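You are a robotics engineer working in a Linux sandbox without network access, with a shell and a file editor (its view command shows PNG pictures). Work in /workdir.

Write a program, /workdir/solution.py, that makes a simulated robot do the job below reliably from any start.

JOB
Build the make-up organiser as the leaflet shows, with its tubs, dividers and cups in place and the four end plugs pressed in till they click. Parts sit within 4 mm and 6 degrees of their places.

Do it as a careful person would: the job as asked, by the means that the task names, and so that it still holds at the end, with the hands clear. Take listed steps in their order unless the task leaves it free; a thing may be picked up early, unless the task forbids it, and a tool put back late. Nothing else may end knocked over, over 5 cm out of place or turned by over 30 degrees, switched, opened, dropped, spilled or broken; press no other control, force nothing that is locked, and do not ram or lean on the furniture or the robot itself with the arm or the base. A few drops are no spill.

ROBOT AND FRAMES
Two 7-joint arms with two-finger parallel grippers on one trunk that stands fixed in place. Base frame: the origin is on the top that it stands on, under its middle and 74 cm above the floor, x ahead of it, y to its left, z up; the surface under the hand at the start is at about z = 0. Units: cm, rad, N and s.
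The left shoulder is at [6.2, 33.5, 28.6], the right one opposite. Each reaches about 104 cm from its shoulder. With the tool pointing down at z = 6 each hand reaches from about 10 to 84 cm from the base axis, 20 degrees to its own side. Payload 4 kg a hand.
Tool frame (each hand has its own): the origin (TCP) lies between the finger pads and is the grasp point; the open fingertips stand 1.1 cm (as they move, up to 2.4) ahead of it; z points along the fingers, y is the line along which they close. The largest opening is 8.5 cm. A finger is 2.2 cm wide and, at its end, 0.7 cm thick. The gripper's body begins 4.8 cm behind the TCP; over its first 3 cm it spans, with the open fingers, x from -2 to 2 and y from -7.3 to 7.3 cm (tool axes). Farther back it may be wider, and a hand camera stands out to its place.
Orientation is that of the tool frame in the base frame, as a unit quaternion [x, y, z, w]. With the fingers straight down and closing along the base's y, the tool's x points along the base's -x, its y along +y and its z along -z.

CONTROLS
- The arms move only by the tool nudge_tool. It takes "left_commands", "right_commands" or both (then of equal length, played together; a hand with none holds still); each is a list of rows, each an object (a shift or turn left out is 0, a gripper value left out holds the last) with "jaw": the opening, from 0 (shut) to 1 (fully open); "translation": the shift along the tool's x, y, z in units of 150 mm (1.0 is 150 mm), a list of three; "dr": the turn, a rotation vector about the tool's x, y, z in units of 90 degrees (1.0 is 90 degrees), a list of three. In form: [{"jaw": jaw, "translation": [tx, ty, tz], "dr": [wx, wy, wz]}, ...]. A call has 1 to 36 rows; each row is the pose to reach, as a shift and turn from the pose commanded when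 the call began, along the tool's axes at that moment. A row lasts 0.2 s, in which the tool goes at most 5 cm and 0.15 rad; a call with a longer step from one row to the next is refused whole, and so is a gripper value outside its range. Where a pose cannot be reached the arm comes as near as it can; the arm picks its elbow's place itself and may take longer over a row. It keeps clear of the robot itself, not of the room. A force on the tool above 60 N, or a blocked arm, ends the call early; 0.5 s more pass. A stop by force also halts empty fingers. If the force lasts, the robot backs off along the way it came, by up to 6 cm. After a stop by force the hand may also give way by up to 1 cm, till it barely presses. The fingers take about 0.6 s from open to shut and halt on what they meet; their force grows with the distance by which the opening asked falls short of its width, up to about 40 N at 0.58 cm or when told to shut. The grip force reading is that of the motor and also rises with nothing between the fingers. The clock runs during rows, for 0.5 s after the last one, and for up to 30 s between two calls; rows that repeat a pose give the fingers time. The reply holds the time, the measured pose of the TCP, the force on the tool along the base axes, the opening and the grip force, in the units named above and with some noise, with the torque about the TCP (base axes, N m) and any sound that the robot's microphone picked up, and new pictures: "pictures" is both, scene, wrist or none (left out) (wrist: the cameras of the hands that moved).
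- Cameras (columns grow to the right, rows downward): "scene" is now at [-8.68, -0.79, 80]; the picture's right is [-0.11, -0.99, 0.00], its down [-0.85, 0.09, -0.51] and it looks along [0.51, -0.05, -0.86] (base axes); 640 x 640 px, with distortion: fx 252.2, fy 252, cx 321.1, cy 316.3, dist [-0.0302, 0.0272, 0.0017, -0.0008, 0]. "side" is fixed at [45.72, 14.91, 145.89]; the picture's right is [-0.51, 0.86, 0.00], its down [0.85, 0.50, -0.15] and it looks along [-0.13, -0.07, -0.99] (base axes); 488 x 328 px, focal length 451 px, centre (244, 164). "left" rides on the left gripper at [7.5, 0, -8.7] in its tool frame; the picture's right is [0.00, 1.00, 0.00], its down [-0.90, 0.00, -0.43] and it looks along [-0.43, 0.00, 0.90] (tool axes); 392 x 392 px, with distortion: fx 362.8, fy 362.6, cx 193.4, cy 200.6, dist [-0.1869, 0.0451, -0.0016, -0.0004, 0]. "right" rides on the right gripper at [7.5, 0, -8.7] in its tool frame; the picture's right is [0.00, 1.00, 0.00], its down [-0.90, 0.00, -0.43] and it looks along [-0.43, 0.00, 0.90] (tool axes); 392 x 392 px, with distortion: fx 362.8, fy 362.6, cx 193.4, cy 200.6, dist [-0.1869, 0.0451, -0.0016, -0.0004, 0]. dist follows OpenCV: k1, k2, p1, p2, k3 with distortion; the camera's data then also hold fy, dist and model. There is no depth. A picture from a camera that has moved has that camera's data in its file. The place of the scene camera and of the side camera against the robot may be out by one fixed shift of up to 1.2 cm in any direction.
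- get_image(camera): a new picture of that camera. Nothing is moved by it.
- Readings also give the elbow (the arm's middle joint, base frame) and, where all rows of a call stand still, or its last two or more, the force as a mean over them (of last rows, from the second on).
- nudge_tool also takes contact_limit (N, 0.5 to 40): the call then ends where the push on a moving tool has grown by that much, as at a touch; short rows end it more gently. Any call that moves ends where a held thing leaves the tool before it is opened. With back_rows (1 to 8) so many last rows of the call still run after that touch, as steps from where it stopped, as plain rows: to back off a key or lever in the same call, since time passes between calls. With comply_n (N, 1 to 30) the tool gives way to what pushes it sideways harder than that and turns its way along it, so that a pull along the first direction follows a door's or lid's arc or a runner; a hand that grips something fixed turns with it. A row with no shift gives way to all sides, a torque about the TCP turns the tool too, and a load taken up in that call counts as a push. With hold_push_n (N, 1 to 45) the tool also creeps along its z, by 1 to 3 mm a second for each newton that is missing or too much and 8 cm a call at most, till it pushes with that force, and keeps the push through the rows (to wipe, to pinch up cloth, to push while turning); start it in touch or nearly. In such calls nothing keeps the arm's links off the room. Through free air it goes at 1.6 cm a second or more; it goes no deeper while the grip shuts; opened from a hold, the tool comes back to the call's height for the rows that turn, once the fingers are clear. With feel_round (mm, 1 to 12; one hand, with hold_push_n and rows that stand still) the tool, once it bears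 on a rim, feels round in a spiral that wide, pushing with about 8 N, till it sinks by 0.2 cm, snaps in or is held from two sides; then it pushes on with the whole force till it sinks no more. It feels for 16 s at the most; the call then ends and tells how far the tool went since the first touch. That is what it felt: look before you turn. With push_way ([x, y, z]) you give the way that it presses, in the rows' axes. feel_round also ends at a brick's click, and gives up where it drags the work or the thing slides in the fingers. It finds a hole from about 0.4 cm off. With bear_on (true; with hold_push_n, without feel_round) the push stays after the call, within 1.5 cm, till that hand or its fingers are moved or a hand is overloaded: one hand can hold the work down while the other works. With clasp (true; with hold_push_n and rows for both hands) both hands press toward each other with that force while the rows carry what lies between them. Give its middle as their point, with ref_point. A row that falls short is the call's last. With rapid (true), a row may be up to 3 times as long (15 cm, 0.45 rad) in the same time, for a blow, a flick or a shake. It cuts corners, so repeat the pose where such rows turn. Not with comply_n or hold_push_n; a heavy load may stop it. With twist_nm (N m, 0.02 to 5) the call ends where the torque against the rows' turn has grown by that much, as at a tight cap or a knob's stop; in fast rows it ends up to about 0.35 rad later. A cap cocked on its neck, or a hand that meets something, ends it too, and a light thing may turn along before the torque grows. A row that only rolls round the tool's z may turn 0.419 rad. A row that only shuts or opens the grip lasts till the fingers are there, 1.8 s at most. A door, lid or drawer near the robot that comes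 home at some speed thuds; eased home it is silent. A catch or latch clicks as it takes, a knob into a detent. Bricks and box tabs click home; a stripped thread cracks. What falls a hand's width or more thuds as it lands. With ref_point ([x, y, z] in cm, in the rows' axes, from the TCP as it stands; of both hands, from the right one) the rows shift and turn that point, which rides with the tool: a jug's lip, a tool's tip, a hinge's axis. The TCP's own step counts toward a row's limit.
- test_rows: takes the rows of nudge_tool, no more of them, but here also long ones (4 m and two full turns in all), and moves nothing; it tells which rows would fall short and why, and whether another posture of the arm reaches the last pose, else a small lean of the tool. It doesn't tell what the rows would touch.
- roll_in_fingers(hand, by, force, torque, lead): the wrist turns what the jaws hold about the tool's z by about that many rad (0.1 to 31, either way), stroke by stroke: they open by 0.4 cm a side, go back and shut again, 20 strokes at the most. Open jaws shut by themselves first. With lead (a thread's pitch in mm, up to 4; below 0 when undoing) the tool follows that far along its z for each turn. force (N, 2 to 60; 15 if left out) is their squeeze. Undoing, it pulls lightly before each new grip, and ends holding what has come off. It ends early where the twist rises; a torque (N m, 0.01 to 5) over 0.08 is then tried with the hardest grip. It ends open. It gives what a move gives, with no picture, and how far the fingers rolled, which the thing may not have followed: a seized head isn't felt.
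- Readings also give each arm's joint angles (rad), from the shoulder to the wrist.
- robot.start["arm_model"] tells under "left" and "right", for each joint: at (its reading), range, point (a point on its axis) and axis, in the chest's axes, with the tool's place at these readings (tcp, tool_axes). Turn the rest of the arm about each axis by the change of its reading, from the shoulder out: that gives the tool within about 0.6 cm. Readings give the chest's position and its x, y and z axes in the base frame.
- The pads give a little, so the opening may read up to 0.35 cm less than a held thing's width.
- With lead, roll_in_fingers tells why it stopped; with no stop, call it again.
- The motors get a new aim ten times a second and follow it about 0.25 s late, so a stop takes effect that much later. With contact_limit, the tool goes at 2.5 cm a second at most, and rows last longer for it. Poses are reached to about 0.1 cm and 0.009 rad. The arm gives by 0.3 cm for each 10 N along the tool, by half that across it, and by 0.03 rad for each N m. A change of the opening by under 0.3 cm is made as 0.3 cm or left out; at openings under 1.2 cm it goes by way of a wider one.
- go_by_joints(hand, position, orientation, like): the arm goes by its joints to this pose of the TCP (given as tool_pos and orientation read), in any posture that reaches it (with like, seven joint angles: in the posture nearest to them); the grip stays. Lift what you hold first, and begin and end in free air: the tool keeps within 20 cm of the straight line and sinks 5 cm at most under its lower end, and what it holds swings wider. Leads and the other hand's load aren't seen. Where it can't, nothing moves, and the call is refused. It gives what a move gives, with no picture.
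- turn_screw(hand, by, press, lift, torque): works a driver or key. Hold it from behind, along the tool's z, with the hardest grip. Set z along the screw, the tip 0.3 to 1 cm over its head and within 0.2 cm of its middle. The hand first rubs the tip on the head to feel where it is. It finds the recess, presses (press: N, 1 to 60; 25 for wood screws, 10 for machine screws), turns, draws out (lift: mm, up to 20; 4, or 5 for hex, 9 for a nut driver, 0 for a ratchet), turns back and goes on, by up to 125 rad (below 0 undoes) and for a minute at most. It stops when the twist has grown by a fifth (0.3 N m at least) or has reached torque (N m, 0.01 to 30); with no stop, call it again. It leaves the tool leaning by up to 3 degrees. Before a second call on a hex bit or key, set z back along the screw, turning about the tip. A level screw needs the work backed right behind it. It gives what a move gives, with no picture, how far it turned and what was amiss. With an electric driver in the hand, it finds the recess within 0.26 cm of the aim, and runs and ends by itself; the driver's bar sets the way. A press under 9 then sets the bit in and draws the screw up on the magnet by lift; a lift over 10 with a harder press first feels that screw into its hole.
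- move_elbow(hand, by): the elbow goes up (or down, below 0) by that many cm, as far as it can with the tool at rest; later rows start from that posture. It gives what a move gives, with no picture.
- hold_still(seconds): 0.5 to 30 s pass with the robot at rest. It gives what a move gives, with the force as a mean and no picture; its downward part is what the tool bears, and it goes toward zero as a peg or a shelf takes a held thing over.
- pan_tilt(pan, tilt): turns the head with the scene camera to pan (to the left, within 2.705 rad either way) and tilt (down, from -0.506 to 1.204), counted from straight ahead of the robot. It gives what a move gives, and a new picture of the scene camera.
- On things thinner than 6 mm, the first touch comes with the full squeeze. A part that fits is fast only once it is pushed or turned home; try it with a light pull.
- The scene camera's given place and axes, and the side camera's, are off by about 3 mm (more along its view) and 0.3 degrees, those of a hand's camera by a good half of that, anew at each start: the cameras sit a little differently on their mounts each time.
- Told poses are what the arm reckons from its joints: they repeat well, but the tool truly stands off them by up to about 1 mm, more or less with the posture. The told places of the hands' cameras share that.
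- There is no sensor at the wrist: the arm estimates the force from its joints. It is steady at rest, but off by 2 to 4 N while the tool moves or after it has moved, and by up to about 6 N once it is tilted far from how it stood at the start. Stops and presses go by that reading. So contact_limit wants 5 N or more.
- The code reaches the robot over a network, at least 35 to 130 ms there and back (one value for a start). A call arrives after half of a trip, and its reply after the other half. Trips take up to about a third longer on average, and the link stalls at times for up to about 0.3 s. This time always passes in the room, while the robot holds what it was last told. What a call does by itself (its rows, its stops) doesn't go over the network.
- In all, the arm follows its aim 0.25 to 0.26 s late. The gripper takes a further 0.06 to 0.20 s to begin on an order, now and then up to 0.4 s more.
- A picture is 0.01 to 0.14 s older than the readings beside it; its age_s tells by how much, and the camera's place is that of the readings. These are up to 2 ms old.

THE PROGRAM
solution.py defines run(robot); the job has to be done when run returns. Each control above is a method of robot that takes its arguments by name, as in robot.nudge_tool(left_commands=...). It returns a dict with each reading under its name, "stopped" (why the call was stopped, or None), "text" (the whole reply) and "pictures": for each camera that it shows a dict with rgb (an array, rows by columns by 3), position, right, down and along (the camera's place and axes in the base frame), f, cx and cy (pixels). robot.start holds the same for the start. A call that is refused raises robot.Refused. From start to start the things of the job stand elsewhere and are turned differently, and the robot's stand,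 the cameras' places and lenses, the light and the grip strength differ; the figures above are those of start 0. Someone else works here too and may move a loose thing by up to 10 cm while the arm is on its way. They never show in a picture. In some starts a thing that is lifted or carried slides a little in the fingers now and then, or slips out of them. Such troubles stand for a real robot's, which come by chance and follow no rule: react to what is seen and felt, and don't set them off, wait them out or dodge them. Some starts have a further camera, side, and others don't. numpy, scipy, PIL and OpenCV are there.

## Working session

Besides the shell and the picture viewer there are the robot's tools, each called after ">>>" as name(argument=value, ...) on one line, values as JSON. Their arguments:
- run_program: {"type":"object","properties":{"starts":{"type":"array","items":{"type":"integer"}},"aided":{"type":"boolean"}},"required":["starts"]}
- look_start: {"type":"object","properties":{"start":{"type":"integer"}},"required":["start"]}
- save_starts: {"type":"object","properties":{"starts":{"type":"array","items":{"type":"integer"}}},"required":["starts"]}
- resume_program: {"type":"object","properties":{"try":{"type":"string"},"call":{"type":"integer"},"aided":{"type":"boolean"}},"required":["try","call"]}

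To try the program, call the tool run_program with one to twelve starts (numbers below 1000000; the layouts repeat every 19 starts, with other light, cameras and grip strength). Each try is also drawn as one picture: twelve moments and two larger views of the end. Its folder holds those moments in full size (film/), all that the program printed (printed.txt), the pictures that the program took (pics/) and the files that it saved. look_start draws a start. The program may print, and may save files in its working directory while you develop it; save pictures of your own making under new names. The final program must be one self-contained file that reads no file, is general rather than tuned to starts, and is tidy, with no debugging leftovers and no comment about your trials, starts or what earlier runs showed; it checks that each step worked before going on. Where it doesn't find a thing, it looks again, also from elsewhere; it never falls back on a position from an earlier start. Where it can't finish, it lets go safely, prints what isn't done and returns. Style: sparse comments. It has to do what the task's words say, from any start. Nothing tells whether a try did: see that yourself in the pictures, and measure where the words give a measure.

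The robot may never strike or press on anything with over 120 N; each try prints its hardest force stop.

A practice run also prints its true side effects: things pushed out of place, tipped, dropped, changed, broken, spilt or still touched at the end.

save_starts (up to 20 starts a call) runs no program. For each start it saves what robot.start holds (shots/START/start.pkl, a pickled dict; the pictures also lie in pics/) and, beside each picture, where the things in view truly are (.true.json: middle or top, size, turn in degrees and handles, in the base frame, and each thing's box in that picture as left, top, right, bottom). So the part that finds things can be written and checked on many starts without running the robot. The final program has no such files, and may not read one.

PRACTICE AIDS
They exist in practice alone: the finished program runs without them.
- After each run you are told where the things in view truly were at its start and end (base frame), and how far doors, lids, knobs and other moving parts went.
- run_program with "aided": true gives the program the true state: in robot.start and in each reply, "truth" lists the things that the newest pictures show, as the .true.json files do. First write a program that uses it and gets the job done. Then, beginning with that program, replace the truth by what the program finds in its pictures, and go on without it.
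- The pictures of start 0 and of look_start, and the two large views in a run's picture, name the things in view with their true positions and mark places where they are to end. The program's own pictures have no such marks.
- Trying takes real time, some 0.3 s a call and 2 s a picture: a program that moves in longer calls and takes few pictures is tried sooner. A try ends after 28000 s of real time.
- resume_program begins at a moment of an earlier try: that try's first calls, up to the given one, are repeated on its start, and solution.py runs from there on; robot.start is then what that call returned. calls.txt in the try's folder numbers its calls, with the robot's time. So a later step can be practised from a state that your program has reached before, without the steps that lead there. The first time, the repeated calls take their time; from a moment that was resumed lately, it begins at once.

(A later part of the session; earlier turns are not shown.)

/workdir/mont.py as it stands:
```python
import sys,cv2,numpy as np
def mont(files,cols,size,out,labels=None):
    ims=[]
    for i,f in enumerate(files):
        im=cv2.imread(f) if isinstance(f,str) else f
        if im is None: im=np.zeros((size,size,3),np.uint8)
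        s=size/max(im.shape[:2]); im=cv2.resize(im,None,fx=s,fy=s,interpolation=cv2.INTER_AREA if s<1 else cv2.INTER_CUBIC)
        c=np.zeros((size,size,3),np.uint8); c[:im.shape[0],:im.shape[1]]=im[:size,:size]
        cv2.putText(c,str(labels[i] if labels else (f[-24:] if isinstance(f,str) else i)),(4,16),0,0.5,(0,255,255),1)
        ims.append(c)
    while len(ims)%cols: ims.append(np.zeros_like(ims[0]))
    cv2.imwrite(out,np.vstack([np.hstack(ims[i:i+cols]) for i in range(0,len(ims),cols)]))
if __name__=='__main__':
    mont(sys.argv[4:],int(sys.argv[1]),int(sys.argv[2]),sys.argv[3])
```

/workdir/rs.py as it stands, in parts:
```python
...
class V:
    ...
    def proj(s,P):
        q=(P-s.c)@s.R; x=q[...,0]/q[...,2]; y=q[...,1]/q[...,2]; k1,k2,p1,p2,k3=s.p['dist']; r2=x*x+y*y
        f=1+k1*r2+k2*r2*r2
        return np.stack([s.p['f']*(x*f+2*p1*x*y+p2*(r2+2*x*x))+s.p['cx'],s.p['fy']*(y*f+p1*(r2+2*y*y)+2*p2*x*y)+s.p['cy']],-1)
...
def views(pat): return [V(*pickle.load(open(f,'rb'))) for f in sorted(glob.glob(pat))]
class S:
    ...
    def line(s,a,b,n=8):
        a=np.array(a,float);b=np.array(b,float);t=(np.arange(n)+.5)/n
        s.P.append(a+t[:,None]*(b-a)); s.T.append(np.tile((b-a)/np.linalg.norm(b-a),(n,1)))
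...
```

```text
left go [46. 29. 34.] got [46.   28.95 34.07] ang 0.15 F [0.1, -0.6, -0.4] gap 8.51 0.1 stop None t 15.8
[-0.279, 0.251, -0.068, 1.553, -0.412, 1.443, 1.855]
left go [42. 11. 34.] got [41.93 11.02 34.07] ang 0.23 F [-0.3, -0.3, -0.3] gap 8.51 0.1 stop None t 18.7
[0.04, 0.169, -0.237, 1.663, -0.407, 1.22, 1.419]
left go [28. 11. 34.] got [27.99 11.04 33.95] ang 0.24 F [-0.9, -0.6, -0.8] gap 8.51 0.1 stop None t 21.3
[0.052, -0.154, -0.267, 1.981, -0.489, 1.21, 1.408]
left go [30. 29. 34.] got [29.92 29.06 33.97] ang 0.24 F [-1.3, -1.8, -0.3] gap 8.51 0.1 stop None t 24.1
[-0.157, -0.12, 0.185, 1.958, -0.391, 1.463, 1.979]
left go [38. 40. 35.] got [38.07 40.03 35.01] ang 0.16 F [-1.4, -1.1, -0.6] gap 8.51 0.1 stop None t 26.7
right go [ 30. -47.  34.] got [ 30.35 -45.89  34.09] ang 2.11 F [3.7, -0.8, 0.8] gap 8.51 0.0 stop None t 28.1
[-0.759, 0.134, 0.066, 1.702, -0.293, 1.648, 2.461]
right go [ 48. -49.  34.] got [ 30.37 -45.88  34.12] ang 1.95 F [4.0, -0.2, 1.1] gap 8.51 0.0 stop stopped in row 2 (right hand): the arm was blocked (forearm on something outside); the commanded pose is now the measured one t 30.0
[-0.757, 0.134, 0.066, 1.702, -0.295, 1.648, 2.456]
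right go [ 46. -29.  34.] got [ 45.98 -29.02  33.95] ang 0.30 F [2.0, -0.7, 0.6] gap 8.51 0.1 stop None t 33.1
[-0.349, 0.255, -0.154, 1.555, -0.396, 1.433, 1.843]
right go [ 42. -11.  34.] got [ 41.91 -10.97  34.02] ang 0.41 F [3.3, -1.6, -1.3] gap 8.51 0.1 stop None t 36.1
[-0.023, 0.178, -0.316, 1.66, -0.387, 1.215, 1.408]
right go [ 28. -11.  34.] got [ 28.02 -10.98  33.91] ang 0.27 F [3.3, 1.8, 0.0] gap 8.51 0.1 stop None t 38.7
[-0.023, -0.157, -0.333, 1.981, -0.499, 1.211, 1.414]
right go [ 30. -29.  34.] got [ 29.99 -29.03  34.03] ang 0.16 F [2.2, 1.2, -1.0] gap 8.51 0.1 stop None t 41.5
[-0.225, -0.117, 0.124, 1.953, -0.396, 1.468, 1.988]
right go [ 38. -40.  35.] got [ 38.1  -40.    35.02] ang 0.15 F [2.4, -0.2, -0.7] gap 8.51 0.0 stop None t 44.0

start 13: the program ran to its end; ended at 43 s after 30 calls; force stops 0; side effects: none; picture: runs/007_start13/film.png
truly, at the start (base frame, cm): rack base middle [44.3, 7.8, 1.3], turned -83.0 degrees; grooved shelf middle [52.1, 40.4, 2.0], turned -93.0 degrees; ringed shelf middle [45.9, -38.4, 2.0], turned -2.0 degrees; rack post middle [28.2, 37.3, 4.8], turned -90.0 degrees; rack post middle [28.2, 42.1, 4.8], turned -90.0 degrees; rack post middle [33.8, 37.3, 4.8], turned -90.0 degrees; rack post middle [33.8, 42.1, 4.8], turned -90.0 degrees; little tub middle [31.0, 48.7, 2.5], turned -90.0 degrees; brush cup middle [48.5, 25.3, 3.5], turned -90.0 degrees; shelf divider middle [31.0, 31.5, 2.6], turned -90.0 degrees; rack post middle [25.9, -24.3, 4.8], turned -98.0 degrees; rack post middle [25.3, -29.0, 4.8], turned -98.0 degrees; rack post middle [31.5, -25.0, 4.8], turned -98.0 degrees; rack post middle [30.8, -29.8, 4.8], turned -98.0 degrees; little tub middle [27.2, -35.9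, 2.5], turned -98.0 degrees; brush cup middle [44.6, -15.1, 3.5], turned 73.0 degrees
truly, at the end (base frame, cm): rack base middle [44.3, 7.8, 1.3], turned -83.0 degrees; grooved shelf middle [52.1, 40.4, 2.0], turned -93.0 degrees; ringed shelf middle [45.9, -38.4, 2.0], turned -2.0 degrees; rack post middle [28.2, 37.3, 4.8], turned -90.0 degrees; rack post middle [28.2, 42.1, 4.8], turned -90.0 degrees; rack post middle [33.8, 37.3, 4.8], turned -90.0 degrees; rack post middle [33.8, 42.1, 4.8], turned -90.0 degrees; little tub middle [31.0, 48.7, 2.5], turned -90.0 degrees; brush cup middle [48.5, 25.3, 3.5], turned -90.0 degrees; shelf divider middle [31.0, 31.5, 2.6], turned -90.0 degrees; rack post middle [25.9, -24.3, 4.8], turned -98.0 degrees; rack post middle [25.3, -29.0, 4.8], turned -98.0 degrees; rack post middle [31.5, -25.0, 4.8], turned -98.0 degrees; rack post middle [30.8, -29.8, 4.8], turned -98.0 degrees; little tub middle [27.2, -35.9, 2.5], turned -98.0 degrees; brush cup middle [44.6, -15.1, 3.5], turned 73.0 degrees
17  0.    1.62 -0.37  1.59  2.17] [-0.595, 0.171, -0.035, 1.628, -0.363, 1.585, 2.171] [37.96 39.99 34.97] 6.2 None
[-0.56  0.17  0.    1.62 -0.37  1.59  2.17] [-0.578, 0.169, -0.014, 1.627, -0.365, 1.587, 2.171] [ 37.97 -40.03  35.03] 9.0 None
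left go [30. 47. 34.] got [29.97 47.05 34.07] ang 0.19 F [1.2, 0.4, -2.0] gap 8.51 0.0 stop None t 10.3
[-0.778, 0.136, 0.079, 1.695, -0.288, 1.646, 2.456]
left go [48. 49. 34.] got [48.01 48.95 33.97] ang 0.35 F [-0.6, 1.8, -1.8] gap 8.51 0.0 stop None t 13.0
[-0.585, 0.49, 0.045, 1.197, -0.379, 1.712, 2.194]
left go [46. 29. 34.] got [45.91 29.   34.01] ang 0.28 F [0.5, 2.1, -1.4] gap 8.51 0.0 stop None t 16.0
[-0.284, 0.255, -0.079, 1.55, -0.405, 1.445, 1.85]
left go [42. 11. 34.] got [41.91 10.92 34.09] ang 0.23 F [0.6, 1.7, -1.9] gap 8.51 0.1 stop None t 18.8
[0.031, 0.171, -0.246, 1.663, -0.407, 1.22, 1.421]
left go [28. 11. 34.] got [28.   11.07 33.97] ang 0.36 F [0.1, 1.6, -2.4] gap 8.51 0.1 stop None t 21.4
[0.042, -0.157, -0.272, 1.984, -0.494, 1.21, 1.415]
left go [30. 29. 34.] got [29.93 28.99 34.04] ang 0.43 F [0.0, 1.3, 0.1] gap 8.51 0.0 stop None t 24.1
[-0.161, -0.124, 0.176, 1.957, -0.389, 1.461, 1.976]
left go [38. 40. 35.] got [37.97 40.08 35.05] ang 0.20 F [-1.3, 1.5, -1.2] gap 8.51 0.2 stop None t 26.4
right go [ 30. -47.  34.] got [ 30.31 -45.98  34.12] ang 1.96 F [-0.4, -0.1, -1.6] gap 8.51 0.0 stop None t 27.8
[-0.745, 0.131, 0.086, 1.705, -0.293, 1.646, 2.463]
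right go [ 48. -49.  34.] got [ 30.35 -45.93  34.16] ang 1.64 F [-0.8, -0.3, -1.6] gap 8.51 0.0 stop stopped in row 2 (right hand): the arm was blocked (forearm on something outside); the commanded pose is now the measured one t 29.7
[-0.744, 0.129, 0.086, 1.703, -0.297, 1.646, 2.456]
right go [ 46. -29.  34.] got [ 46.   -28.96  33.97] ang 0.20 F [-1.0, 0.6, -0.7] gap 8.51 0.1 stop None t 32.7
[-0.333, 0.258, -0.14, 1.55, -0.396, 1.44, 1.845]
right go [ 42. -11.  34.] got [ 42.   -10.99  33.97] ang 0.23 F [-2.1, 0.3, -0.7] gap 8.51 0.0 stop None t 35.5
[-0.012, 0.175, -0.3, 1.665, -0.394, 1.208, 1.415]
right go [ 28. -11.  34.] got [ 27.98 -10.94  33.97] ang 0.15 F [-1.8, 0.4, 0.1] gap 8.51 0.1 stop None t 38.0
[-0.009, -0.157, -0.319, 1.979, -0.499, 1.213, 1.412]
right go [ 30. -29.  34.] got [ 29.97 -29.05  34.02] ang 0.13 F [-1.1, 0.7, -0.1] gap 8.51 0.0 stop None t 40.7
[-0.213, -0.115, 0.136, 1.953, -0.394, 1.47, 1.99]
right go [ 38. -40.  35.] got [ 37.9  -40.06  35.08] ang 0.11 F [-2.7, 2.3, -0.8] gap 8.51 0.1 stop None t 43.0

start 14: the program ran to its end; ended at 42 s after 30 calls; force stops 0; side effects: none; picture: runs/007_start14/film.png
truly, at the start (base frame, cm): rack base middle [43.5, 5.5, 1.3], turned -90.0 degrees; grooved shelf middle [50.8, 41.5, 2.0], turned -179.0 degrees; ringed shelf middle [53.4, -29.4, 2.0], turned -9.0 degrees; rack post middle [28.2, 37.3, 4.8], turned -90.0 degrees; rack post middle [28.2, 42.1, 4.8], turned -90.0 degrees; rack post middle [33.8, 37.3, 4.8], turned -90.0 degrees; rack post middle [33.8, 42.1, 4.8], turned -90.0 degrees; little tub middle [31.0, 48.7, 2.5], turned -90.0 degrees; brush cup middle [43.6, 26.4, 3.5], turned -17.0 degrees; shelf divider middle [31.0, 31.5, 2.6], turned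 -90.0 degrees; rack post middle [26.8, -24.4, 4.8], turned -95.0 degrees; rack post middle [26.4, -29.1, 4.8], turned -95.0 degrees; rack post middle [32.4, -24.8, 4.8], turned -95.0 degrees; rack post middle [32.0, -29.6, 4.8], turned -95.0 degrees; little tub middle [28.6, -35.9, 2.5], turned -95.0 degrees; brush cup middle [47.7, -16.6, 3.5], turned 169.0 degrees
truly, at the end (base frame, cm): rack base middle [43.5, 5.5, 1.3], turned -90.0 degrees; grooved shelf middle [50.8, 41.5, 2.0], turned -179.0 degrees; ringed shelf middle [53.4, -29.4, 2.0], turned -9.0 degrees; rack post middle [28.2, 37.3, 4.8], turned -90.0 degrees; rack post middle [28.2, 42.1, 4.8], turned -90.0 degrees; rack post middle [33.8, 37.3, 4.8], turned -90.0 degrees; rack post middle [33.8, 42.1, 4.8], turned -90.0 degrees; little tub middle [31.0, 48.7, 2.5], turned -90.0 degrees; brush cup middle [43.6, 26.4, 3.5], turned -17.0 degrees; shelf divider middle [31.0, 31.5, 2.6], turned -90.0 degrees; rack post middle [26.8, -24.4, 4.8], turned -95.0 degrees; rack post middle [26.4, -29.1, 4.8], turned -95.0 degrees; rack post middle [32.4, -24.8, 4.8], turned -95.0 degrees; rack post middle [32.0, -29.6, 4.8], turned -95.0 degrees; little tub middle [28.6, -35.9, 2.5], turned -95.0 degrees; brush cup middle [47.7, -16.6, 3.5], turned 169.0 degrees
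 0.17  0.    1.62 -0.37  1.59  2.17] [-0.585, 0.169, -0.024, 1.625, -0.361, 1.585, 2.166] [38.04 40.02 34.99] 5.1 None
[-0.56  0.17  0.    1.62 -0.37  1.59  2.17] [-0.592, 0.171, -0.024, 1.628, -0.367, 1.587, 2.173] [ 37.97 -40.03  34.97] 7.8 None
left go [30. 47. 34.] got [29.93 46.98 34.04] ang 0.23 F [-1.2, -0.5, -0.9] gap 8.52 0.0 stop None t 9.2
[-0.771, 0.138, 0.091, 1.698, -0.291, 1.648, 2.461]
left go [48. 49. 34.] got [48.06 48.97 33.97] ang 0.54 F [-1.2, 0.2, -0.1] gap 8.52 0.0 stop None t 12.1
[-0.6, 0.492, 0.016, 1.196, -0.367, 1.709, 2.19]
left go [46. 29. 34.] got [46.05 29.02 34.02] ang 0.15 F [-0.6, 0.3, 0.2] gap 8.52 0.1 stop None t 15.0
[-0.281, 0.253, -0.072, 1.552, -0.41, 1.445, 1.855]
left go [42. 11. 34.] got [42.06 10.96 34.02] ang 0.15 F [-0.3, 0.5, -0.4] gap 8.52 0.0 stop None t 17.9
[0.04, 0.173, -0.239, 1.662, -0.405, 1.216, 1.421]
left go [28. 11. 34.] got [27.94 10.96 33.89] ang 0.00 F [-0.2, -0.2, 0.0] gap 8.52 0.0 stop None t 20.4
[0.054, -0.157, -0.271, 1.984, -0.489, 1.204, 1.4]
left go [30. 29. 34.] got [29.95 29.03 34.08] ang 0.13 F [-0.3, -1.0, -0.1] gap 8.52 0.1 stop None t 23.1
[-0.154, -0.12, 0.185, 1.953, -0.389, 1.466, 1.979]
left go [38. 40. 35.] got [37.93 40.1  35.01] ang 0.58 F [-0.9, 0.1, 0.4] gap 8.52 0.1 stop None t 25.6
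right go [ 30. -47.  34.] got [ 30.32 -46.06  34.12] ang 2.16 F [3.6, 0.0, -0.1] gap 8.52 0.1 stop None t 26.9
[-0.754, 0.134, 0.072, 1.698, -0.288, 1.649, 2.459]
right go [ 48. -49.  34.] got [ 30.41 -46.05  34.17] ang 1.72 F [3.3, -0.2, 0.2] gap 8.52 0.0 stop stopped in row 2 (right hand): the arm was blocked (forearm on something outside); the commanded pose is now the measured one t 28.7
[-0.752, 0.134, 0.072, 1.696, -0.291, 1.648, 2.45]
right go [ 46. -29.  34.] got [ 46.05 -28.94  33.92] ang 0.26 F [1.3, -0.8, -0.7] gap 8.52 0.1 stop None t 31.8
[-0.344, 0.257, -0.15, 1.555, -0.398, 1.431, 1.841]
right go [ 42. -11.  34.] got [ 41.94 -10.97  33.93] ang 0.38 F [2.4, 0.7, -1.5] gap 8.52 0.0 stop None t 34.5
[-0.019, 0.18, -0.311, 1.66, -0.387, 1.213, 1.401]
right go [ 28. -11.  34.] got [ 27.97 -11.12  33.98] ang 0.13 F [2.1, 1.1, -0.8] gap 8.52 0.0 stop None t 37.0
[-0.021, -0.161, -0.326, 1.981, -0.499, 1.216, 1.421]
right go [ 30. -29.  34.] got [ 30.   -28.99  34.07] ang 0.13 F [1.5, 0.3, -1.1] gap 8.52 0.1 stop None t 39.7
[-0.22, -0.115, 0.127, 1.953, -0.396, 1.468, 1.991]
right go [ 38. -40.  35.] got [ 38.03 -39.97  34.99] ang 0.16 F [0.7, 1.8, -0.9] gap 8.52 0.1 stop None t 42.2

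start 15: the program ran to its end; ended at 43 s after 30 calls; force stops 0; side effects: none; picture: runs/007_start15/film.png
truly, at the start (base frame, cm): rack base middle [32.7, 6.5, 1.3], turned -90.0 degrees; grooved shelf middle [40.7, 46.5, 2.2], turned -90.0 degrees; ringed shelf middle [43.3, -30.1, 2.0], turned -73.0 degrees; rack post middle [23.2, 42.3, 4.8], turned -90.0 degrees; rack post middle [23.2, 47.1, 4.8], turned -90.0 degrees; rack post middle [28.8, 42.3, 4.8], turned -90.0 degrees; rack post middle [28.8, 47.1, 4.8], turned -90.0 degrees; little tub middle [26.0, 53.7, 2.5], turned -90.0 degrees; brush cup middle [44.4, 23.6, 3.0], turned -67.0 degrees; shelf divider middle [26.0, 36.5, 2.6], turned -90.0 degrees; rack post middle [21.8, -22.6, 4.8], turned -93.0 degrees; rack post middle [21.6, -27.4, 4.8], turned -93.0 degrees; rack post middle [27.4, -22.8, 4.8], turned -93.0 degrees; rack post middle [27.2, -27.6, 4.8], turned -93.0 degrees; little tub middle [24.0, -34.1, 2.5], turned -93.0 degrees; brush cup middle [42.6, -11.5, 3.5], turned -93.0 degrees
truly, at the end (base frame, cm): rack base middle [32.7, 6.5, 1.3], turned -90.0 degrees; grooved shelf middle [40.7, 46.5, 2.2], turned -90.0 degrees; ringed shelf middle [43.3, -30.1, 2.0], turned -73.0 degrees; rack post middle [23.2, 42.3, 4.8], turned -90.0 degrees; rack post middle [23.2, 47.1, 4.8], turned -90.0 degrees; rack post middle [28.8, 42.3, 4.8], turned -90.0 degrees; rack post middle [28.8, 47.1, 4.8], turned -90.0 degrees; little tub middle [26.0, 53.7, 2.5], turned -90.0 degrees; brush cup middle [44.4, 23.6, 3.0], turned -67.0 degrees; shelf divider middle [26.0, 36.5, 2.6], turned -90.0 degrees; rack post middle [21.8, -22.6, 4.8], turned -93.0 degrees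; rack post middle [21.6, -27.4, 4.8], turned -93.0 degrees; rack post middle [27.4, -22.8, 4.8], turned -93.0 degrees; rack post middle [27.2, -27.6, 4.8], turned -93.0 degrees; little tub middle [24.0, -34.1, 2.5], turned -93.0 degrees; brush cup middle [42.6, -11.5, 3.5], turned -93.0 degrees
23, -0.363, 1.59, 2.169] [38.03 40.02 34.98] 5.7 None
[-0.56  0.17  0.    1.62 -0.37  1.59  2.17] [-0.515, 0.169, 0.059, 1.628, -0.374, 1.592, 2.187] [ 37.96 -40.02  35.  ] 9.0 None
left go [30. 47. 34.] got [29.92 46.98 34.08] ang 0.00 F [2.8, 0.3, 0.2] gap 8.51 0.1 stop None t 10.4
[-0.754, 0.136, 0.108, 1.698, -0.291, 1.648, 2.463]
left go [48. 49. 34.] got [48.08 48.99 33.99] ang 0.15 F [0.7, -0.6, -0.7] gap 8.51 0.0 stop None t 13.1
[-0.588, 0.489, 0.035, 1.199, -0.37, 1.707, 2.189]
left go [46. 29. 34.] got [46.05 28.97 34.  ] ang 0.27 F [0.9, 2.0, -0.4] gap 8.51 0.1 stop None t 16.1
[-0.295, 0.253, -0.091, 1.552, -0.407, 1.44, 1.852]
left go [42. 11. 34.] got [41.93 10.96 34.08] ang 0.42 F [2.0, 1.1, -0.7] gap 8.51 0.0 stop None t 18.8
[0.026, 0.176, -0.255, 1.656, -0.4, 1.223, 1.414]
left go [28. 11. 34.] got [28.04 10.98 33.96] ang 0.34 F [1.7, -0.7, -1.0] gap 8.51 0.1 stop None t 21.4
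[0.037, -0.157, -0.283, 1.983, -0.492, 1.206, 1.401]
left go [30. 29. 34.] got [29.98 29.02 33.99] ang 0.45 F [0.8, -0.7, -0.9] gap 8.51 0.1 stop None t 24.1
[-0.171, -0.117, 0.175, 1.957, -0.396, 1.464, 1.995]
left go [38. 40. 35.] got [38.1  40.05 34.95] ang 0.11 F [1.3, -0.7, -0.5] gap 8.51 0.1 stop None t 26.5
right go [ 30. -47.  34.] got [ 36.02 -40.79  34.83] ang 2.38 F [0.8, -1.3, -0.9] gap 8.51 0.1 stop stopped in row 3 (right hand): the arm was blocked; the commanded pose is now the measured one t 27.5
[-0.546, 0.152, 0.072, 1.656, -0.36, 1.609, 2.267]
right go [ 48. -49.  34.] got [ 36.44 -40.83  34.88] ang 2.60 F [-1.0, -2.6, -1.3] gap 8.51 0.1 stop stopped in row 2 (right hand): the arm was blocked; the commanded pose is now the measured one t 29.4
[-0.546, 0.154, 0.07, 1.649, -0.361, 1.606, 2.267]
right go [ 46. -29.  34.] got [ 45.99 -28.92  34.01] ang 0.40 F [0.3, -0.3, -0.8] gap 8.51 0.0 stop None t 32.1
[-0.278, 0.255, -0.068, 1.55, -0.414, 1.449, 1.862]
right go [ 42. -11.  34.] got [ 42.06 -10.95  33.95] ang 0.39 F [0.3, -2.0, -0.7] gap 8.51 0.0 stop None t 35.0
[0.04, 0.173, -0.234, 1.665, -0.412, 1.216, 1.428]
right go [ 28. -11.  34.] got [ 27.99 -10.95  33.98] ang 0.19 F [1.1, -0.9, -1.8] gap 8.51 0.0 stop None t 37.5
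[0.061, -0.155, -0.267, 1.979, -0.485, 1.206, 1.393]
right go [ 30. -29.  34.] got [ 29.93 -29.09  34.06] ang 0.25 F [-0.1, 0.9, -2.2] gap 8.51 0.0 stop None t 40.3
[-0.148, -0.122, 0.188, 1.955, -0.386, 1.464, 1.976]
right go [ 38. -40.  35.] got [ 38.11 -40.04  35.03] ang 0.11 F [-0.9, 0.0, -0.7] gap 8.51 0.0 stop None t 42.7

start 16: the program ran to its end; ended at 56 s after 30 calls; force stops 0; side effects: none; picture: runs/007_start16/film.png
truly, at the start (base frame, cm): rack base middle [38.0, -4.3, 1.3], turned 45.0 degrees; grooved shelf middle [47.2, 32.5, 2.0], turned -160.0 degrees; ringed shelf middle [52.9, -43.2, 2.0], turned 173.0 degrees; rack post middle [24.8, 27.1, 4.8], turned -91.0 degrees; rack post middle [24.9, 31.9, 4.8], turned -91.0 degrees; rack post middle [30.4, 27.0, 4.8], turned -91.0 degrees; rack post middle [30.5, 31.8, 4.8], turned -91.0 degrees; little tub middle [27.8, 38.4, 2.5], turned -91.0 degrees; brush cup middle [46.5, 14.5, 3.5], turned -136.0 degrees; shelf divider middle [27.6, 21.2, 2.6], turned -91.0 degrees; rack post middle [28.2, -36.3, 4.8], turned -90.0 degrees; rack post middle [28.2, -41.1, 4.8], turned -90.0 degrees; rack post middle [33.8, -36.3, 4.8], turned -90.0 degrees; rack post middle [33.8, -41.1, 4.8], turned -90.0 degrees; little tub middle [31.0, -47.7, 2.5], turned -90.0 degrees; brush cup middle [44.2, -26.2, 3.5], turned 130.0 degrees
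truly, at the end (base frame, cm): rack base middle [38.0, -4.3, 1.3], turned 45.0 degrees; grooved shelf middle [47.2, 32.5, 2.0], turned -160.0 degrees; ringed shelf middle [52.9, -43.2, 2.0], turned 173.0 degrees; rack post middle [24.8, 27.1, 4.8], turned -91.0 degrees; rack post middle [24.9, 31.9, 4.8], turned -91.0 degrees; rack post middle [30.4, 27.0, 4.8], turned -91.0 degrees; rack post middle [30.5, 31.8, 4.8], turned -91.0 degrees; little tub middle [27.8, 38.4, 2.5], turned -91.0 degrees; brush cup middle [46.5, 14.5, 3.5], turned -136.0 degrees; shelf divider middle [27.6, 21.2, 2.6], turned -91.0 degrees; rack post middle [28.2, -36.3, 4.8], turned -90.0 degrees; rack post middle [28.2, -41.1, 4.8], turned -90.0 degrees; rack post middle [33.8, -36.3, 4.8], turned -90.0 degrees; rack post middle [33.8, -41.1, 4.8], turned -90.0 degrees; little tub middle [31.0, -47.7, 2.5], turned -90.0 degrees; brush cup middle [44.2, -26.2, 3.5], turned 130.0 degrees
 t 1.4
right go [ 42.   -44.89  37.  ] got [ 42.07 -44.9   36.96] ang 0.00 F [0.2, -0.3, 0.0] gap 8.51 0.1 stop None t 3.6
[-0.56  0.17  0.    1.62 -0.37  1.59  2.17] [-0.59, 0.169, -0.031, 1.627, -0.361, 1.585, 2.162] [37.98 40.02 34.99] 6.1 None
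[-0.56  0.17  0.    1.62 -0.37  1.59  2.17] [-0.536, 0.169, 0.028, 1.625, -0.365, 1.59, 2.169] [ 37.99 -39.99  35.02] 21.3 None
left go [30. 47. 34.] got [29.92 47.   33.9 ] ang 0.36 F [1.5, -0.3, -0.2] gap 8.51 0.1 stop None t 22.6
[-0.778, 0.14, 0.084, 1.7, -0.293, 1.644, 2.463]
left go [48. 49. 34.] got [48.03 48.94 34.1 ] ang 0.26 F [1.1, 0.1, -1.2] gap 8.51 0.1 stop None t 25.5
[-0.583, 0.489, 0.047, 1.196, -0.379, 1.714, 2.192]
left go [46. 29. 34.] got [45.97 28.98 33.91] ang 0.15 F [1.3, -1.9, -3.0] gap 8.51 0.0 stop None t 28.4
[-0.288, 0.253, -0.079, 1.557, -0.41, 1.44, 1.859]
left go [42. 11. 34.] got [41.95 11.02 33.99] ang 0.25 F [0.9, 0.8, -0.9] gap 8.51 0.0 stop None t 31.2
[0.033, 0.171, -0.248, 1.663, -0.401, 1.218, 1.419]
left go [28. 11. 34.] got [27.94 10.96 33.94] ang 0.27 F [1.3, 1.5, 0.5] gap 8.51 0.0 stop None t 33.7
[0.047, -0.159, -0.278, 1.984, -0.489, 1.204, 1.4]
left go [30. 29. 34.] got [30.01 29.03 34.08] ang 0.18 F [0.5, 0.4, -1.1] gap 8.51 0.0 stop None t 36.4
[-0.159, -0.12, 0.182, 1.955, -0.391, 1.463, 1.981]
left go [38. 40. 35.] got [38.08 40.06 34.92] ang 0.25 F [-0.4, -0.2, -2.1] gap 8.51 0.0 stop None t 38.7
right go [ 30. -47.  34.] got [ 30.04 -47.03  33.96] ang 0.56 F [-0.6, -0.3, 1.2] gap 8.51 0.1 stop None t 40.0
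[-0.73, 0.141, 0.143, 1.7, -0.302, 1.648, 2.482]
right go [ 48. -49.  34.] got [ 48.   -49.03  33.95] ang 0.27 F [-0.4, -0.9, 0.9] gap 8.51 0.2 stop None t 42.7
[-0.567, 0.49, 0.07, 1.199, -0.382, 1.714, 2.199]
right go [ 46. -29.  34.] got [ 45.98 -29.    34.04] ang 0.28 F [0.9, -1.1, 0.6] gap 8.51 0.0 stop None t 45.6
[-0.269, 0.253, -0.056, 1.55, -0.412, 1.45, 1.857]
right go [ 42. -11.  34.] got [ 41.99 -10.92  33.98] ang 0.18 F [-0.4, -0.1, 1.3] gap 8.51 0.1 stop None t 48.4
[0.052, 0.169, -0.227, 1.667, -0.408, 1.213, 1.426]
right go [ 28. -11.  34.] got [ 28.02 -11.01  33.98] ang 0.32 F [0.6, -0.3, 1.6] gap 8.51 0.1 stop None t 50.9
[0.066, -0.159, -0.258, 1.983, -0.485, 1.204, 1.4]
right go [ 30. -29.  34.] got [ 29.95 -29.06  33.96] ang 0.26 F [0.2, -0.7, 2.0] gap 8.51 0.1 stop None t 53.6
[-0.143, -0.117, 0.201, 1.958, -0.391, 1.464, 1.984]
right go [ 38. -40.  35.] got [ 38.02 -39.97  34.99] ang 0.00 F [0.2, -1.1, 1.9] gap 8.51 0.2 stop None t 56.0

start 17: the program ran to its end; ended at 44 s after 30 calls; force stops 0; side effects: none; picture: runs/007_start17/film.png
truly, at the start (base frame, cm): rack base middle [35.3, 8.2, 1.3], turned 12.0 degrees; grooved shelf middle [42.8, 54.6, 2.0], turned 179.0 degrees; ringed shelf middle [48.2, -23.9, 2.0], turned 17.0 degrees; rack post middle [22.2, 40.0, 4.8], turned -87.0 degrees; rack post middle [21.9, 44.8, 4.8], turned -87.0 degrees; rack post middle [27.8, 40.3, 4.8], turned -87.0 degrees; rack post middle [27.5, 45.1, 4.8], turned -87.0 degrees; little tub middle [24.4, 51.5, 2.5], turned -87.0 degrees; brush cup middle [43.1, 29.1, 3.5], turned -87.0 degrees; shelf divider middle [25.3, 34.3, 2.6], turned -87.0 degrees; rack post middle [21.4, -21.5, 4.8], turned -89.0 degrees; rack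 post middle [21.5, -26.3, 4.8], turned -89.0 degrees; rack post middle [27.0, -21.4, 4.8], turned -89.0 degrees; rack post middle [27.1, -26.2, 4.8], turned -89.0 degrees; little tub middle [24.5, -32.8, 2.5], turned -89.0 degrees; brush cup middle [41.5, -9.1, 3.5], turned -89.0 degrees
truly, at the end (base frame, cm): rack base middle [35.3, 8.2, 1.3], turned 12.0 degrees; grooved shelf middle [42.8, 54.6, 2.0], turned 179.0 degrees; ringed shelf middle [48.2, -23.9, 2.0], turned 17.0 degrees; rack post middle [22.2, 40.0, 4.8], turned -87.0 degrees; rack post middle [21.9, 44.8, 4.8], turned -87.0 degrees; rack post middle [27.8, 40.3, 4.8], turned -87.0 degrees; rack post middle [27.5, 45.1, 4.8], turned -87.0 degrees; little tub middle [24.4, 51.5, 2.5], turned -87.0 degrees; brush cup middle [43.1, 29.1, 3.5], turned -87.0 degrees; shelf divider middle [25.3, 34.3, 2.6], turned -87.0 degrees; rack post middle [21.4, -21.5, 4.8], turned -89.0 degrees; rack post middle [21.5, -26.3, 4.8], turned -89.0 degrees; rack post middle [27.0, -21.4, 4.8], turned -89.0 degrees; rack post middle [27.1, -26.2, 4.8], turned -89.0 degrees; little tub middle [24.5, -32.8, 2.5], turned -89.0 degrees; brush cup middle [41.5, -9.1, 3.5], turned -89.0 degrees
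623, -0.361, 1.59, 2.169] [37.97 40.01 35.01] 7.4 None
[-0.56  0.17  0.    1.62 -0.37  1.59  2.17] [-0.607, 0.175, -0.049, 1.625, -0.361, 1.587, 2.166] [ 37.99 -40.07  34.96] 10.0 None
left go [30. 47. 34.] got [29.95 47.01 33.99] ang 0.49 F [-1.2, 2.8, 2.0] gap 8.51 0.1 stop None t 11.5
[-0.773, 0.131, 0.091, 1.703, -0.291, 1.639, 2.464]
left go [48. 49. 34.] got [48.08 48.95 33.92] ang 0.25 F [-2.4, 2.0, 0.4] gap 8.51 0.0 stop None t 14.3
[-0.599, 0.494, 0.017, 1.196, -0.367, 1.709, 2.182]
left go [46. 29. 34.] got [45.85 28.96 34.  ] ang 0.44 F [-1.2, 2.6, 0.5] gap 8.51 0.0 stop None t 17.3
[-0.278, 0.255, -0.066, 1.552, -0.41, 1.45, 1.861]
left go [42. 11. 34.] got [42.03 10.93 33.98] ang 0.20 F [-0.8, 1.9, 0.6] gap 8.51 0.1 stop None t 20.1
[0.042, 0.169, -0.234, 1.665, -0.408, 1.213, 1.422]
left go [28. 11. 34.] got [28.01 11.02 33.93] ang 0.15 F [-1.5, 1.1, 1.9] gap 8.51 0.1 stop None t 22.7
[0.058, -0.157, -0.267, 1.983, -0.485, 1.204, 1.4]
left go [30. 29. 34.] got [30.03 29.07 34.02] ang 0.18 F [-2.9, 3.7, 0.1] gap 8.51 0.0 stop None t 25.4
[-0.15, -0.119, 0.19, 1.955, -0.389, 1.463, 1.981]
left go [38. 40. 35.] got [38.09 40.02 35.  ] ang 0.15 F [-1.6, 3.5, 0.7] gap 8.51 0.0 stop None t 27.9
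right go [ 30. -47.  34.] got [ 36.85 -40.9   34.84] ang 0.48 F [-1.5, -0.2, 0.3] gap 8.51 0.1 stop stopped in row 2 (right hand): the arm was blocked; the commanded pose is now the measured one t 28.8
[-0.628, 0.164, -0.038, 1.637, -0.347, 1.595, 2.204]
right go [ 48. -49.  34.] got [ 37.26 -41.    34.87] ang 0.63 F [-2.6, 0.5, 1.6] gap 8.51 0.1 stop stopped in row 2 (right hand): the arm was blocked; the commanded pose is now the measured one t 30.6
[-0.623, 0.171, -0.04, 1.627, -0.346, 1.595, 2.201]
right go [ 46. -29.  34.] got [ 46.05 -28.98  33.97] ang 0.20 F [-0.8, -0.5, -2.2] gap 8.51 0.0 stop None t 33.2
[-0.358, 0.26, -0.169, 1.55, -0.391, 1.436, 1.838]
right go [ 42. -11.  34.] got [ 42.07 -10.93  33.98] ang 0.36 F [-3.1, -0.2, -0.6] gap 8.51 0.1 stop None t 35.9
[-0.035, 0.18, -0.328, 1.662, -0.389, 1.208, 1.401]
right go [ 28. -11.  34.] got [ 27.95 -11.02  33.99] ang 0.55 F [-1.8, 0.2, 0.9] gap 8.51 0.1 stop None t 38.6
[-0.031, -0.161, -0.346, 1.977, -0.492, 1.216, 1.41]
right go [ 30. -29.  34.] got [ 29.97 -29.    33.88] ang 0.12 F [-2.6, -0.7, 0.4] gap 8.51 0.1 stop None t 41.3
[-0.232, -0.115, 0.117, 1.958, -0.398, 1.464, 1.997]
right go [ 38. -40.  35.] got [ 38.08 -40.04  34.93] ang 0.11 F [-0.9, -0.9, 0.4] gap 8.51 0.1 stop None t 43.8

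start 18: the program ran to its end; ended at 44 s after 30 calls; force stops 0; side effects: none; picture: runs/007_start18/film.png
truly, at the start (base frame, cm): rack base middle [31.9, 6.4, 1.3], turned 153.0 degrees; grooved shelf middle [40.7, 41.5, 2.2], turned -90.0 degrees; ringed shelf middle [47.3, -33.3, 2.0], turned 61.0 degrees; rack post middle [23.2, 37.3, 4.8], turned -90.0 degrees; rack post middle [23.2, 42.1, 4.8], turned -90.0 degrees; rack post middle [28.8, 37.3, 4.8], turned -90.0 degrees; rack post middle [28.8, 42.1, 4.8], turned -90.0 degrees; little tub middle [26.0, 48.7, 2.5], turned -90.0 degrees; brush cup middle [43.5, 25.3, 3.5], turned -90.0 degrees; shelf divider middle [26.0, 31.5, 2.6], turned -90.0 degrees; rack post middle [20.5, -26.8, 4.8], turned -91.0 degrees; rack post middle [20.4, -31.6, 4.8], turned -91.0 degrees; rack post middle [26.1, -26.9, 4.8], turned -91.0 degrees; rack post middle [26.0, -31.7, 4.8], turned -91.0 degrees; little tub middle [25.3, -38.7, 2.5], turned -89.0 degrees; brush cup middle [41.1, -15.2, 3.5], turned -91.0 degrees
truly, at the end (base frame, cm): rack base middle [31.9, 6.4, 1.3], turned 153.0 degrees; grooved shelf middle [40.7, 41.5, 2.2], turned -90.0 degrees; ringed shelf middle [47.3, -33.3, 2.0], turned 61.0 degrees; rack post middle [23.2, 37.3, 4.8], turned -90.0 degrees; rack post middle [23.2, 42.1, 4.8], turned -90.0 degrees; rack post middle [28.8, 37.3, 4.8], turned -90.0 degrees; rack post middle [28.8, 42.1, 4.8], turned -90.0 degrees; little tub middle [26.0, 48.7, 2.5], turned -90.0 degrees; brush cup middle [43.5, 25.3, 3.5], turned -90.0 degrees; shelf divider middle [26.0, 31.5, 2.6], turned -90.0 degrees; rack post middle [20.5, -26.8, 4.8], turned -91.0 degrees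; rack post middle [20.4, -31.6, 4.8], turned -91.0 degrees; rack post middle [26.1, -26.9, 4.8], turned -91.0 degrees; rack post middle [26.0, -31.7, 4.8], turned -91.0 degrees; little tub middle [25.3, -38.7, 2.5], turned -89.0 degrees; brush cup middle [41.1, -15.2, 3.5], turned -91.0 degrees
[-0.56  0.17  0.    1.62 -0.37  1.59  2.17] [-0.578, 0.169, -0.016, 1.628, -0.365, 1.587, 2.175] [37.97 39.95 34.99] 5.6 None
[-0.56  0.17  0.    1.62 -0.37  1.59  2.17] [-0.552, 0.168, 0.016, 1.628, -0.368, 1.588, 2.176] [ 37.96 -40.05  34.99] 8.7 None
left go [30. 47. 34.] got [29.96 47.01 34.04] ang 0.48 F [1.1, -1.8, 0.3] gap 8.53 0.1 stop None t 10.2
[-0.763, 0.136, 0.098, 1.696, -0.29, 1.646, 2.452]
left go [48. 49. 34.] got [48.03 48.9  34.01] ang 0.35 F [1.5, -0.9, 0.6] gap 8.53 0.0 stop None t 12.9
[-0.593, 0.49, 0.024, 1.196, -0.367, 1.71, 2.185]
left go [46. 29. 34.] got [46.   29.03 34.03] ang 0.30 F [1.1, -0.8, -1.0] gap 8.53 0.1 stop None t 15.8
[-0.304, 0.253, -0.099, 1.553, -0.407, 1.442, 1.85]
left go [42. 11. 34.] got [42.05 11.01 33.95] ang 0.12 F [1.6, -1.2, -1.4] gap 8.53 0.0 stop None t 18.6
[0.016, 0.173, -0.265, 1.667, -0.401, 1.211, 1.421]
left go [28. 11. 34.] got [27.92 10.93 33.94] ang 0.18 F [1.2, -0.2, 0.5] gap 8.53 0.1 stop None t 21.1
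[0.028, -0.159, -0.291, 1.984, -0.494, 1.204, 1.407]
left go [30. 29. 34.] got [29.98 29.04 34.06] ang 0.19 F [1.5, -0.9, -0.4] gap 8.53 0.0 stop None t 23.8
[-0.176, -0.119, 0.162, 1.953, -0.389, 1.464, 1.979]
left go [38. 40. 35.] got [38.06 40.04 34.99] ang 0.13 F [0.7, -0.3, -1.2] gap 8.53 0.1 stop None t 26.3
right go [ 30. -47.  34.] got [ 30.3  -45.94  34.11] ang 1.96 F [0.9, -0.4, 1.2] gap 8.53 0.1 stop None t 27.6
[-0.719, 0.131, 0.113, 1.705, -0.297, 1.646, 2.466]
right go [ 48. -49.  34.] got [ 30.38 -45.93  34.14] ang 1.56 F [0.1, 0.3, 1.7] gap 8.53 0.1 stop stopped in row 2 (right hand): the arm was blocked (forearm on something outside); the commanded pose is now the measured one t 29.4
[-0.717, 0.129, 0.113, 1.705, -0.298, 1.646, 2.459]
right go [ 46. -29.  34.] got [ 46.01 -29.04  33.91] ang 0.16 F [0.7, 1.0, -0.3] gap 8.53 0.1 stop None t 32.4
[-0.316, 0.257, -0.112, 1.555, -0.407, 1.44, 1.854]
right go [ 42. -11.  34.] got [ 42.01 -10.94  33.95] ang 0.28 F [1.7, -0.4, 0.1] gap 8.53 0.1 stop None t 35.1
[0.01, 0.175, -0.276, 1.662, -0.394, 1.213, 1.41]
right go [ 28. -11.  34.] got [ 27.95 -10.98  33.94] ang 0.19 F [1.5, 0.2, 0.0] gap 8.53 0.1 stop None t 37.6
[0.019, -0.157, -0.302, 1.981, -0.49, 1.21, 1.401]
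right go [ 30. -29.  34.] got [ 30.12 -28.95  33.99] ang 0.49 F [-0.2, -0.8, 0.0] gap 8.53 0.0 stop None t 41.1
[-0.192, -0.117, 0.162, 1.96, -0.4, 1.463, 1.998]
right go [ 38. -40.  35.] got [ 38.04 -40.05  35.02] ang 0.16 F [0.2, 0.7, 0.5] gap 8.53 0.1 stop None t 44.3
```

```bash
cd /workdir; ls runs/006_start1 runs/006_start1/film; python3 mont.py 3 600 v/a.png runs/006_start1/film/*08*.png runs/006_start1/film/*09*.png shots/1/pics/000_scene.png shots/2/pics/000_scene.png shots/7/pics/000_scene.png shots/15/pics/000_scene.png
```

```text
runs/006_start1:
calls.txt
film
film.png
pics
printed.txt
solution.py
start.pkl
x01_left.pkl
x02_left.pkl
x03_left.pkl
x04_left.pkl
x05_left.pkl
x06_left.pkl
x07_right.pkl
x08_right.pkl
x09_right.pkl
x10_right.pkl
x11_right.pkl
x12_right.pkl

runs/006_start1/film:
00_0s.png
01_10s.png
02_15s.png
03_15s.png
04_20s.png
05_26s.png
06_31s.png
07_37s.png
08_42s.png
09_42s.png
10_48s.png
11_48s.png
```

View /workdir/runs/006_start1/film.png

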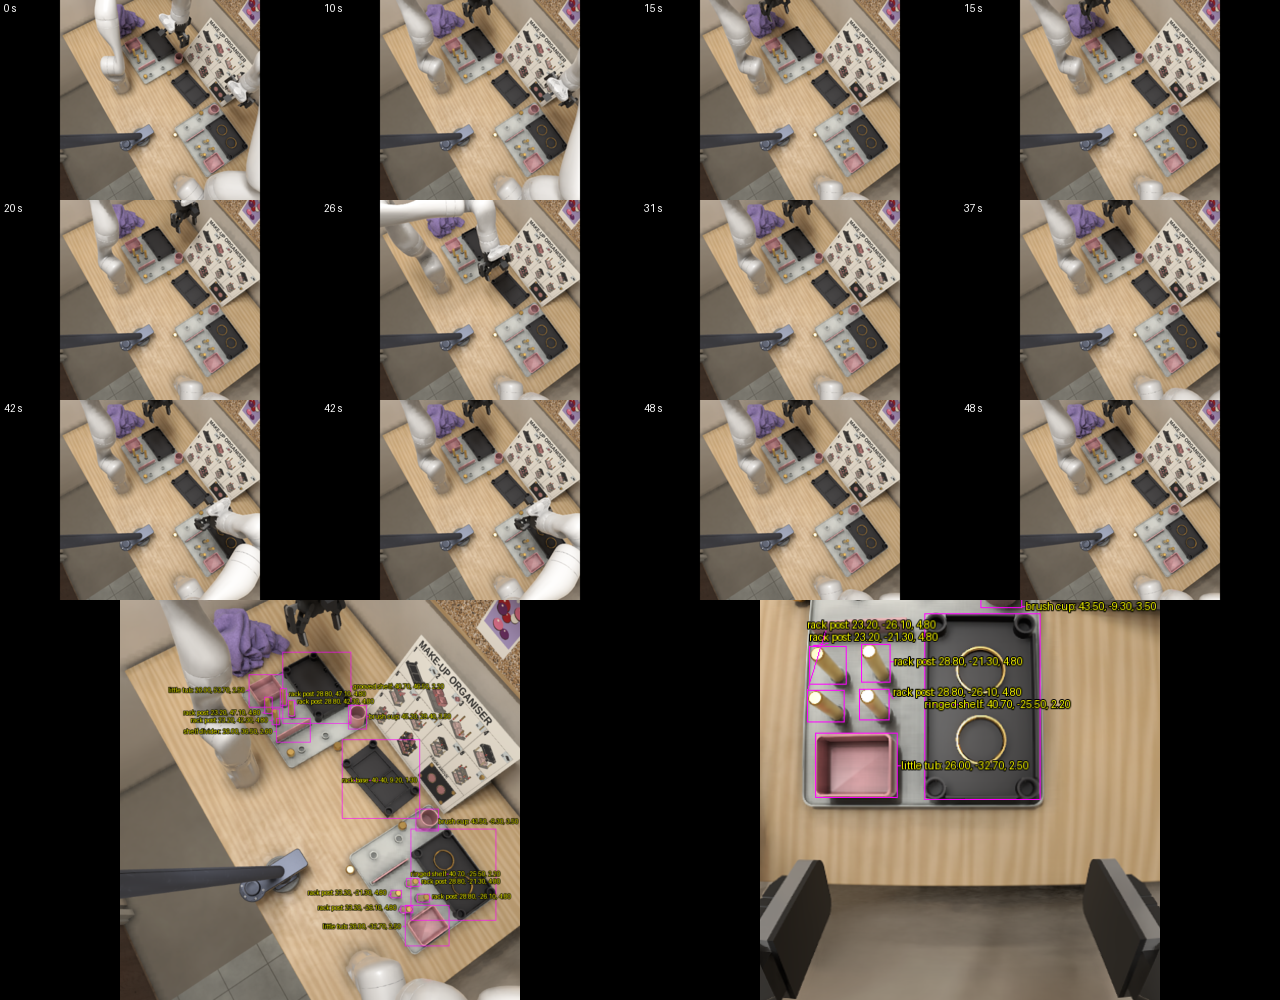

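```bash
cd /workdir; cat > ortho.py <<'EOF'
from rs import *
from mont import mont
def rdir(s): return 'runs/005_start0' if s==0 else ('runs/006_start%d'%s if s<10 else 'runs/007_start%d'%s)
def ortho(vs,z,x0=5,x1=75,y0=-75,y1=75,res=.15):
    X,Y=np.meshgrid(np.arange(x1,x0,-res),np.arange(y1,y0,-res),indexing='ij'); P=np.stack([X,Y,0*X+z],-1)
    out=np.zeros(X.shape+(3,),np.float32); best=np.zeros(X.shape)
    for v in vs:
        q=(P-v.c)@v.R; uv=v.proj(P).astype(np.float32)
        w=q[...,2]/np.linalg.norm(q,axis=-1)*((uv>1).all(-1)&(uv<390).all(-1)&~((uv[...,1]>245)&(abs(uv[...,0]-196)>110)))
        w[w<.75]=0
        im=cv2.remap(v.img,uv[...,0],uv[...,1],cv2.INTER_LINEAR); m=w>best; out[m]=im[m]; best[m]=w[m]
    return out
if __name__=='__main__':
    ims=[]
    for s in (0,1,2,5,8,16):
        im=ortho(views(rdir(s)+'/x*.pkl'),0)[...,::-1].astype(np.uint8).copy()
        for y in range(-70,71,10): cv2.putText(im,str(y),(int((75-y)/.15)-8,460),0,.35,(0,255,255)); cv2.line(im,(int((75-y)/.15),440),(int((75-y)/.15),450),(0,255,255))
        for x in range(10,71,10): cv2.putText(im,str(x),(2,int((75-x)/.15)+4),0,.35,(0,255,255))
        cv2.putText(im,str(s),(40,20),0,.7,(0,255,255)); ims.append(im)
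    cv2.imwrite('v/a.png',np.vstack([np.hstack(ims[i:i+2]) for i in range(0,6,2)]))
EOF
python3 ortho.py
```

```text
(no output)
```

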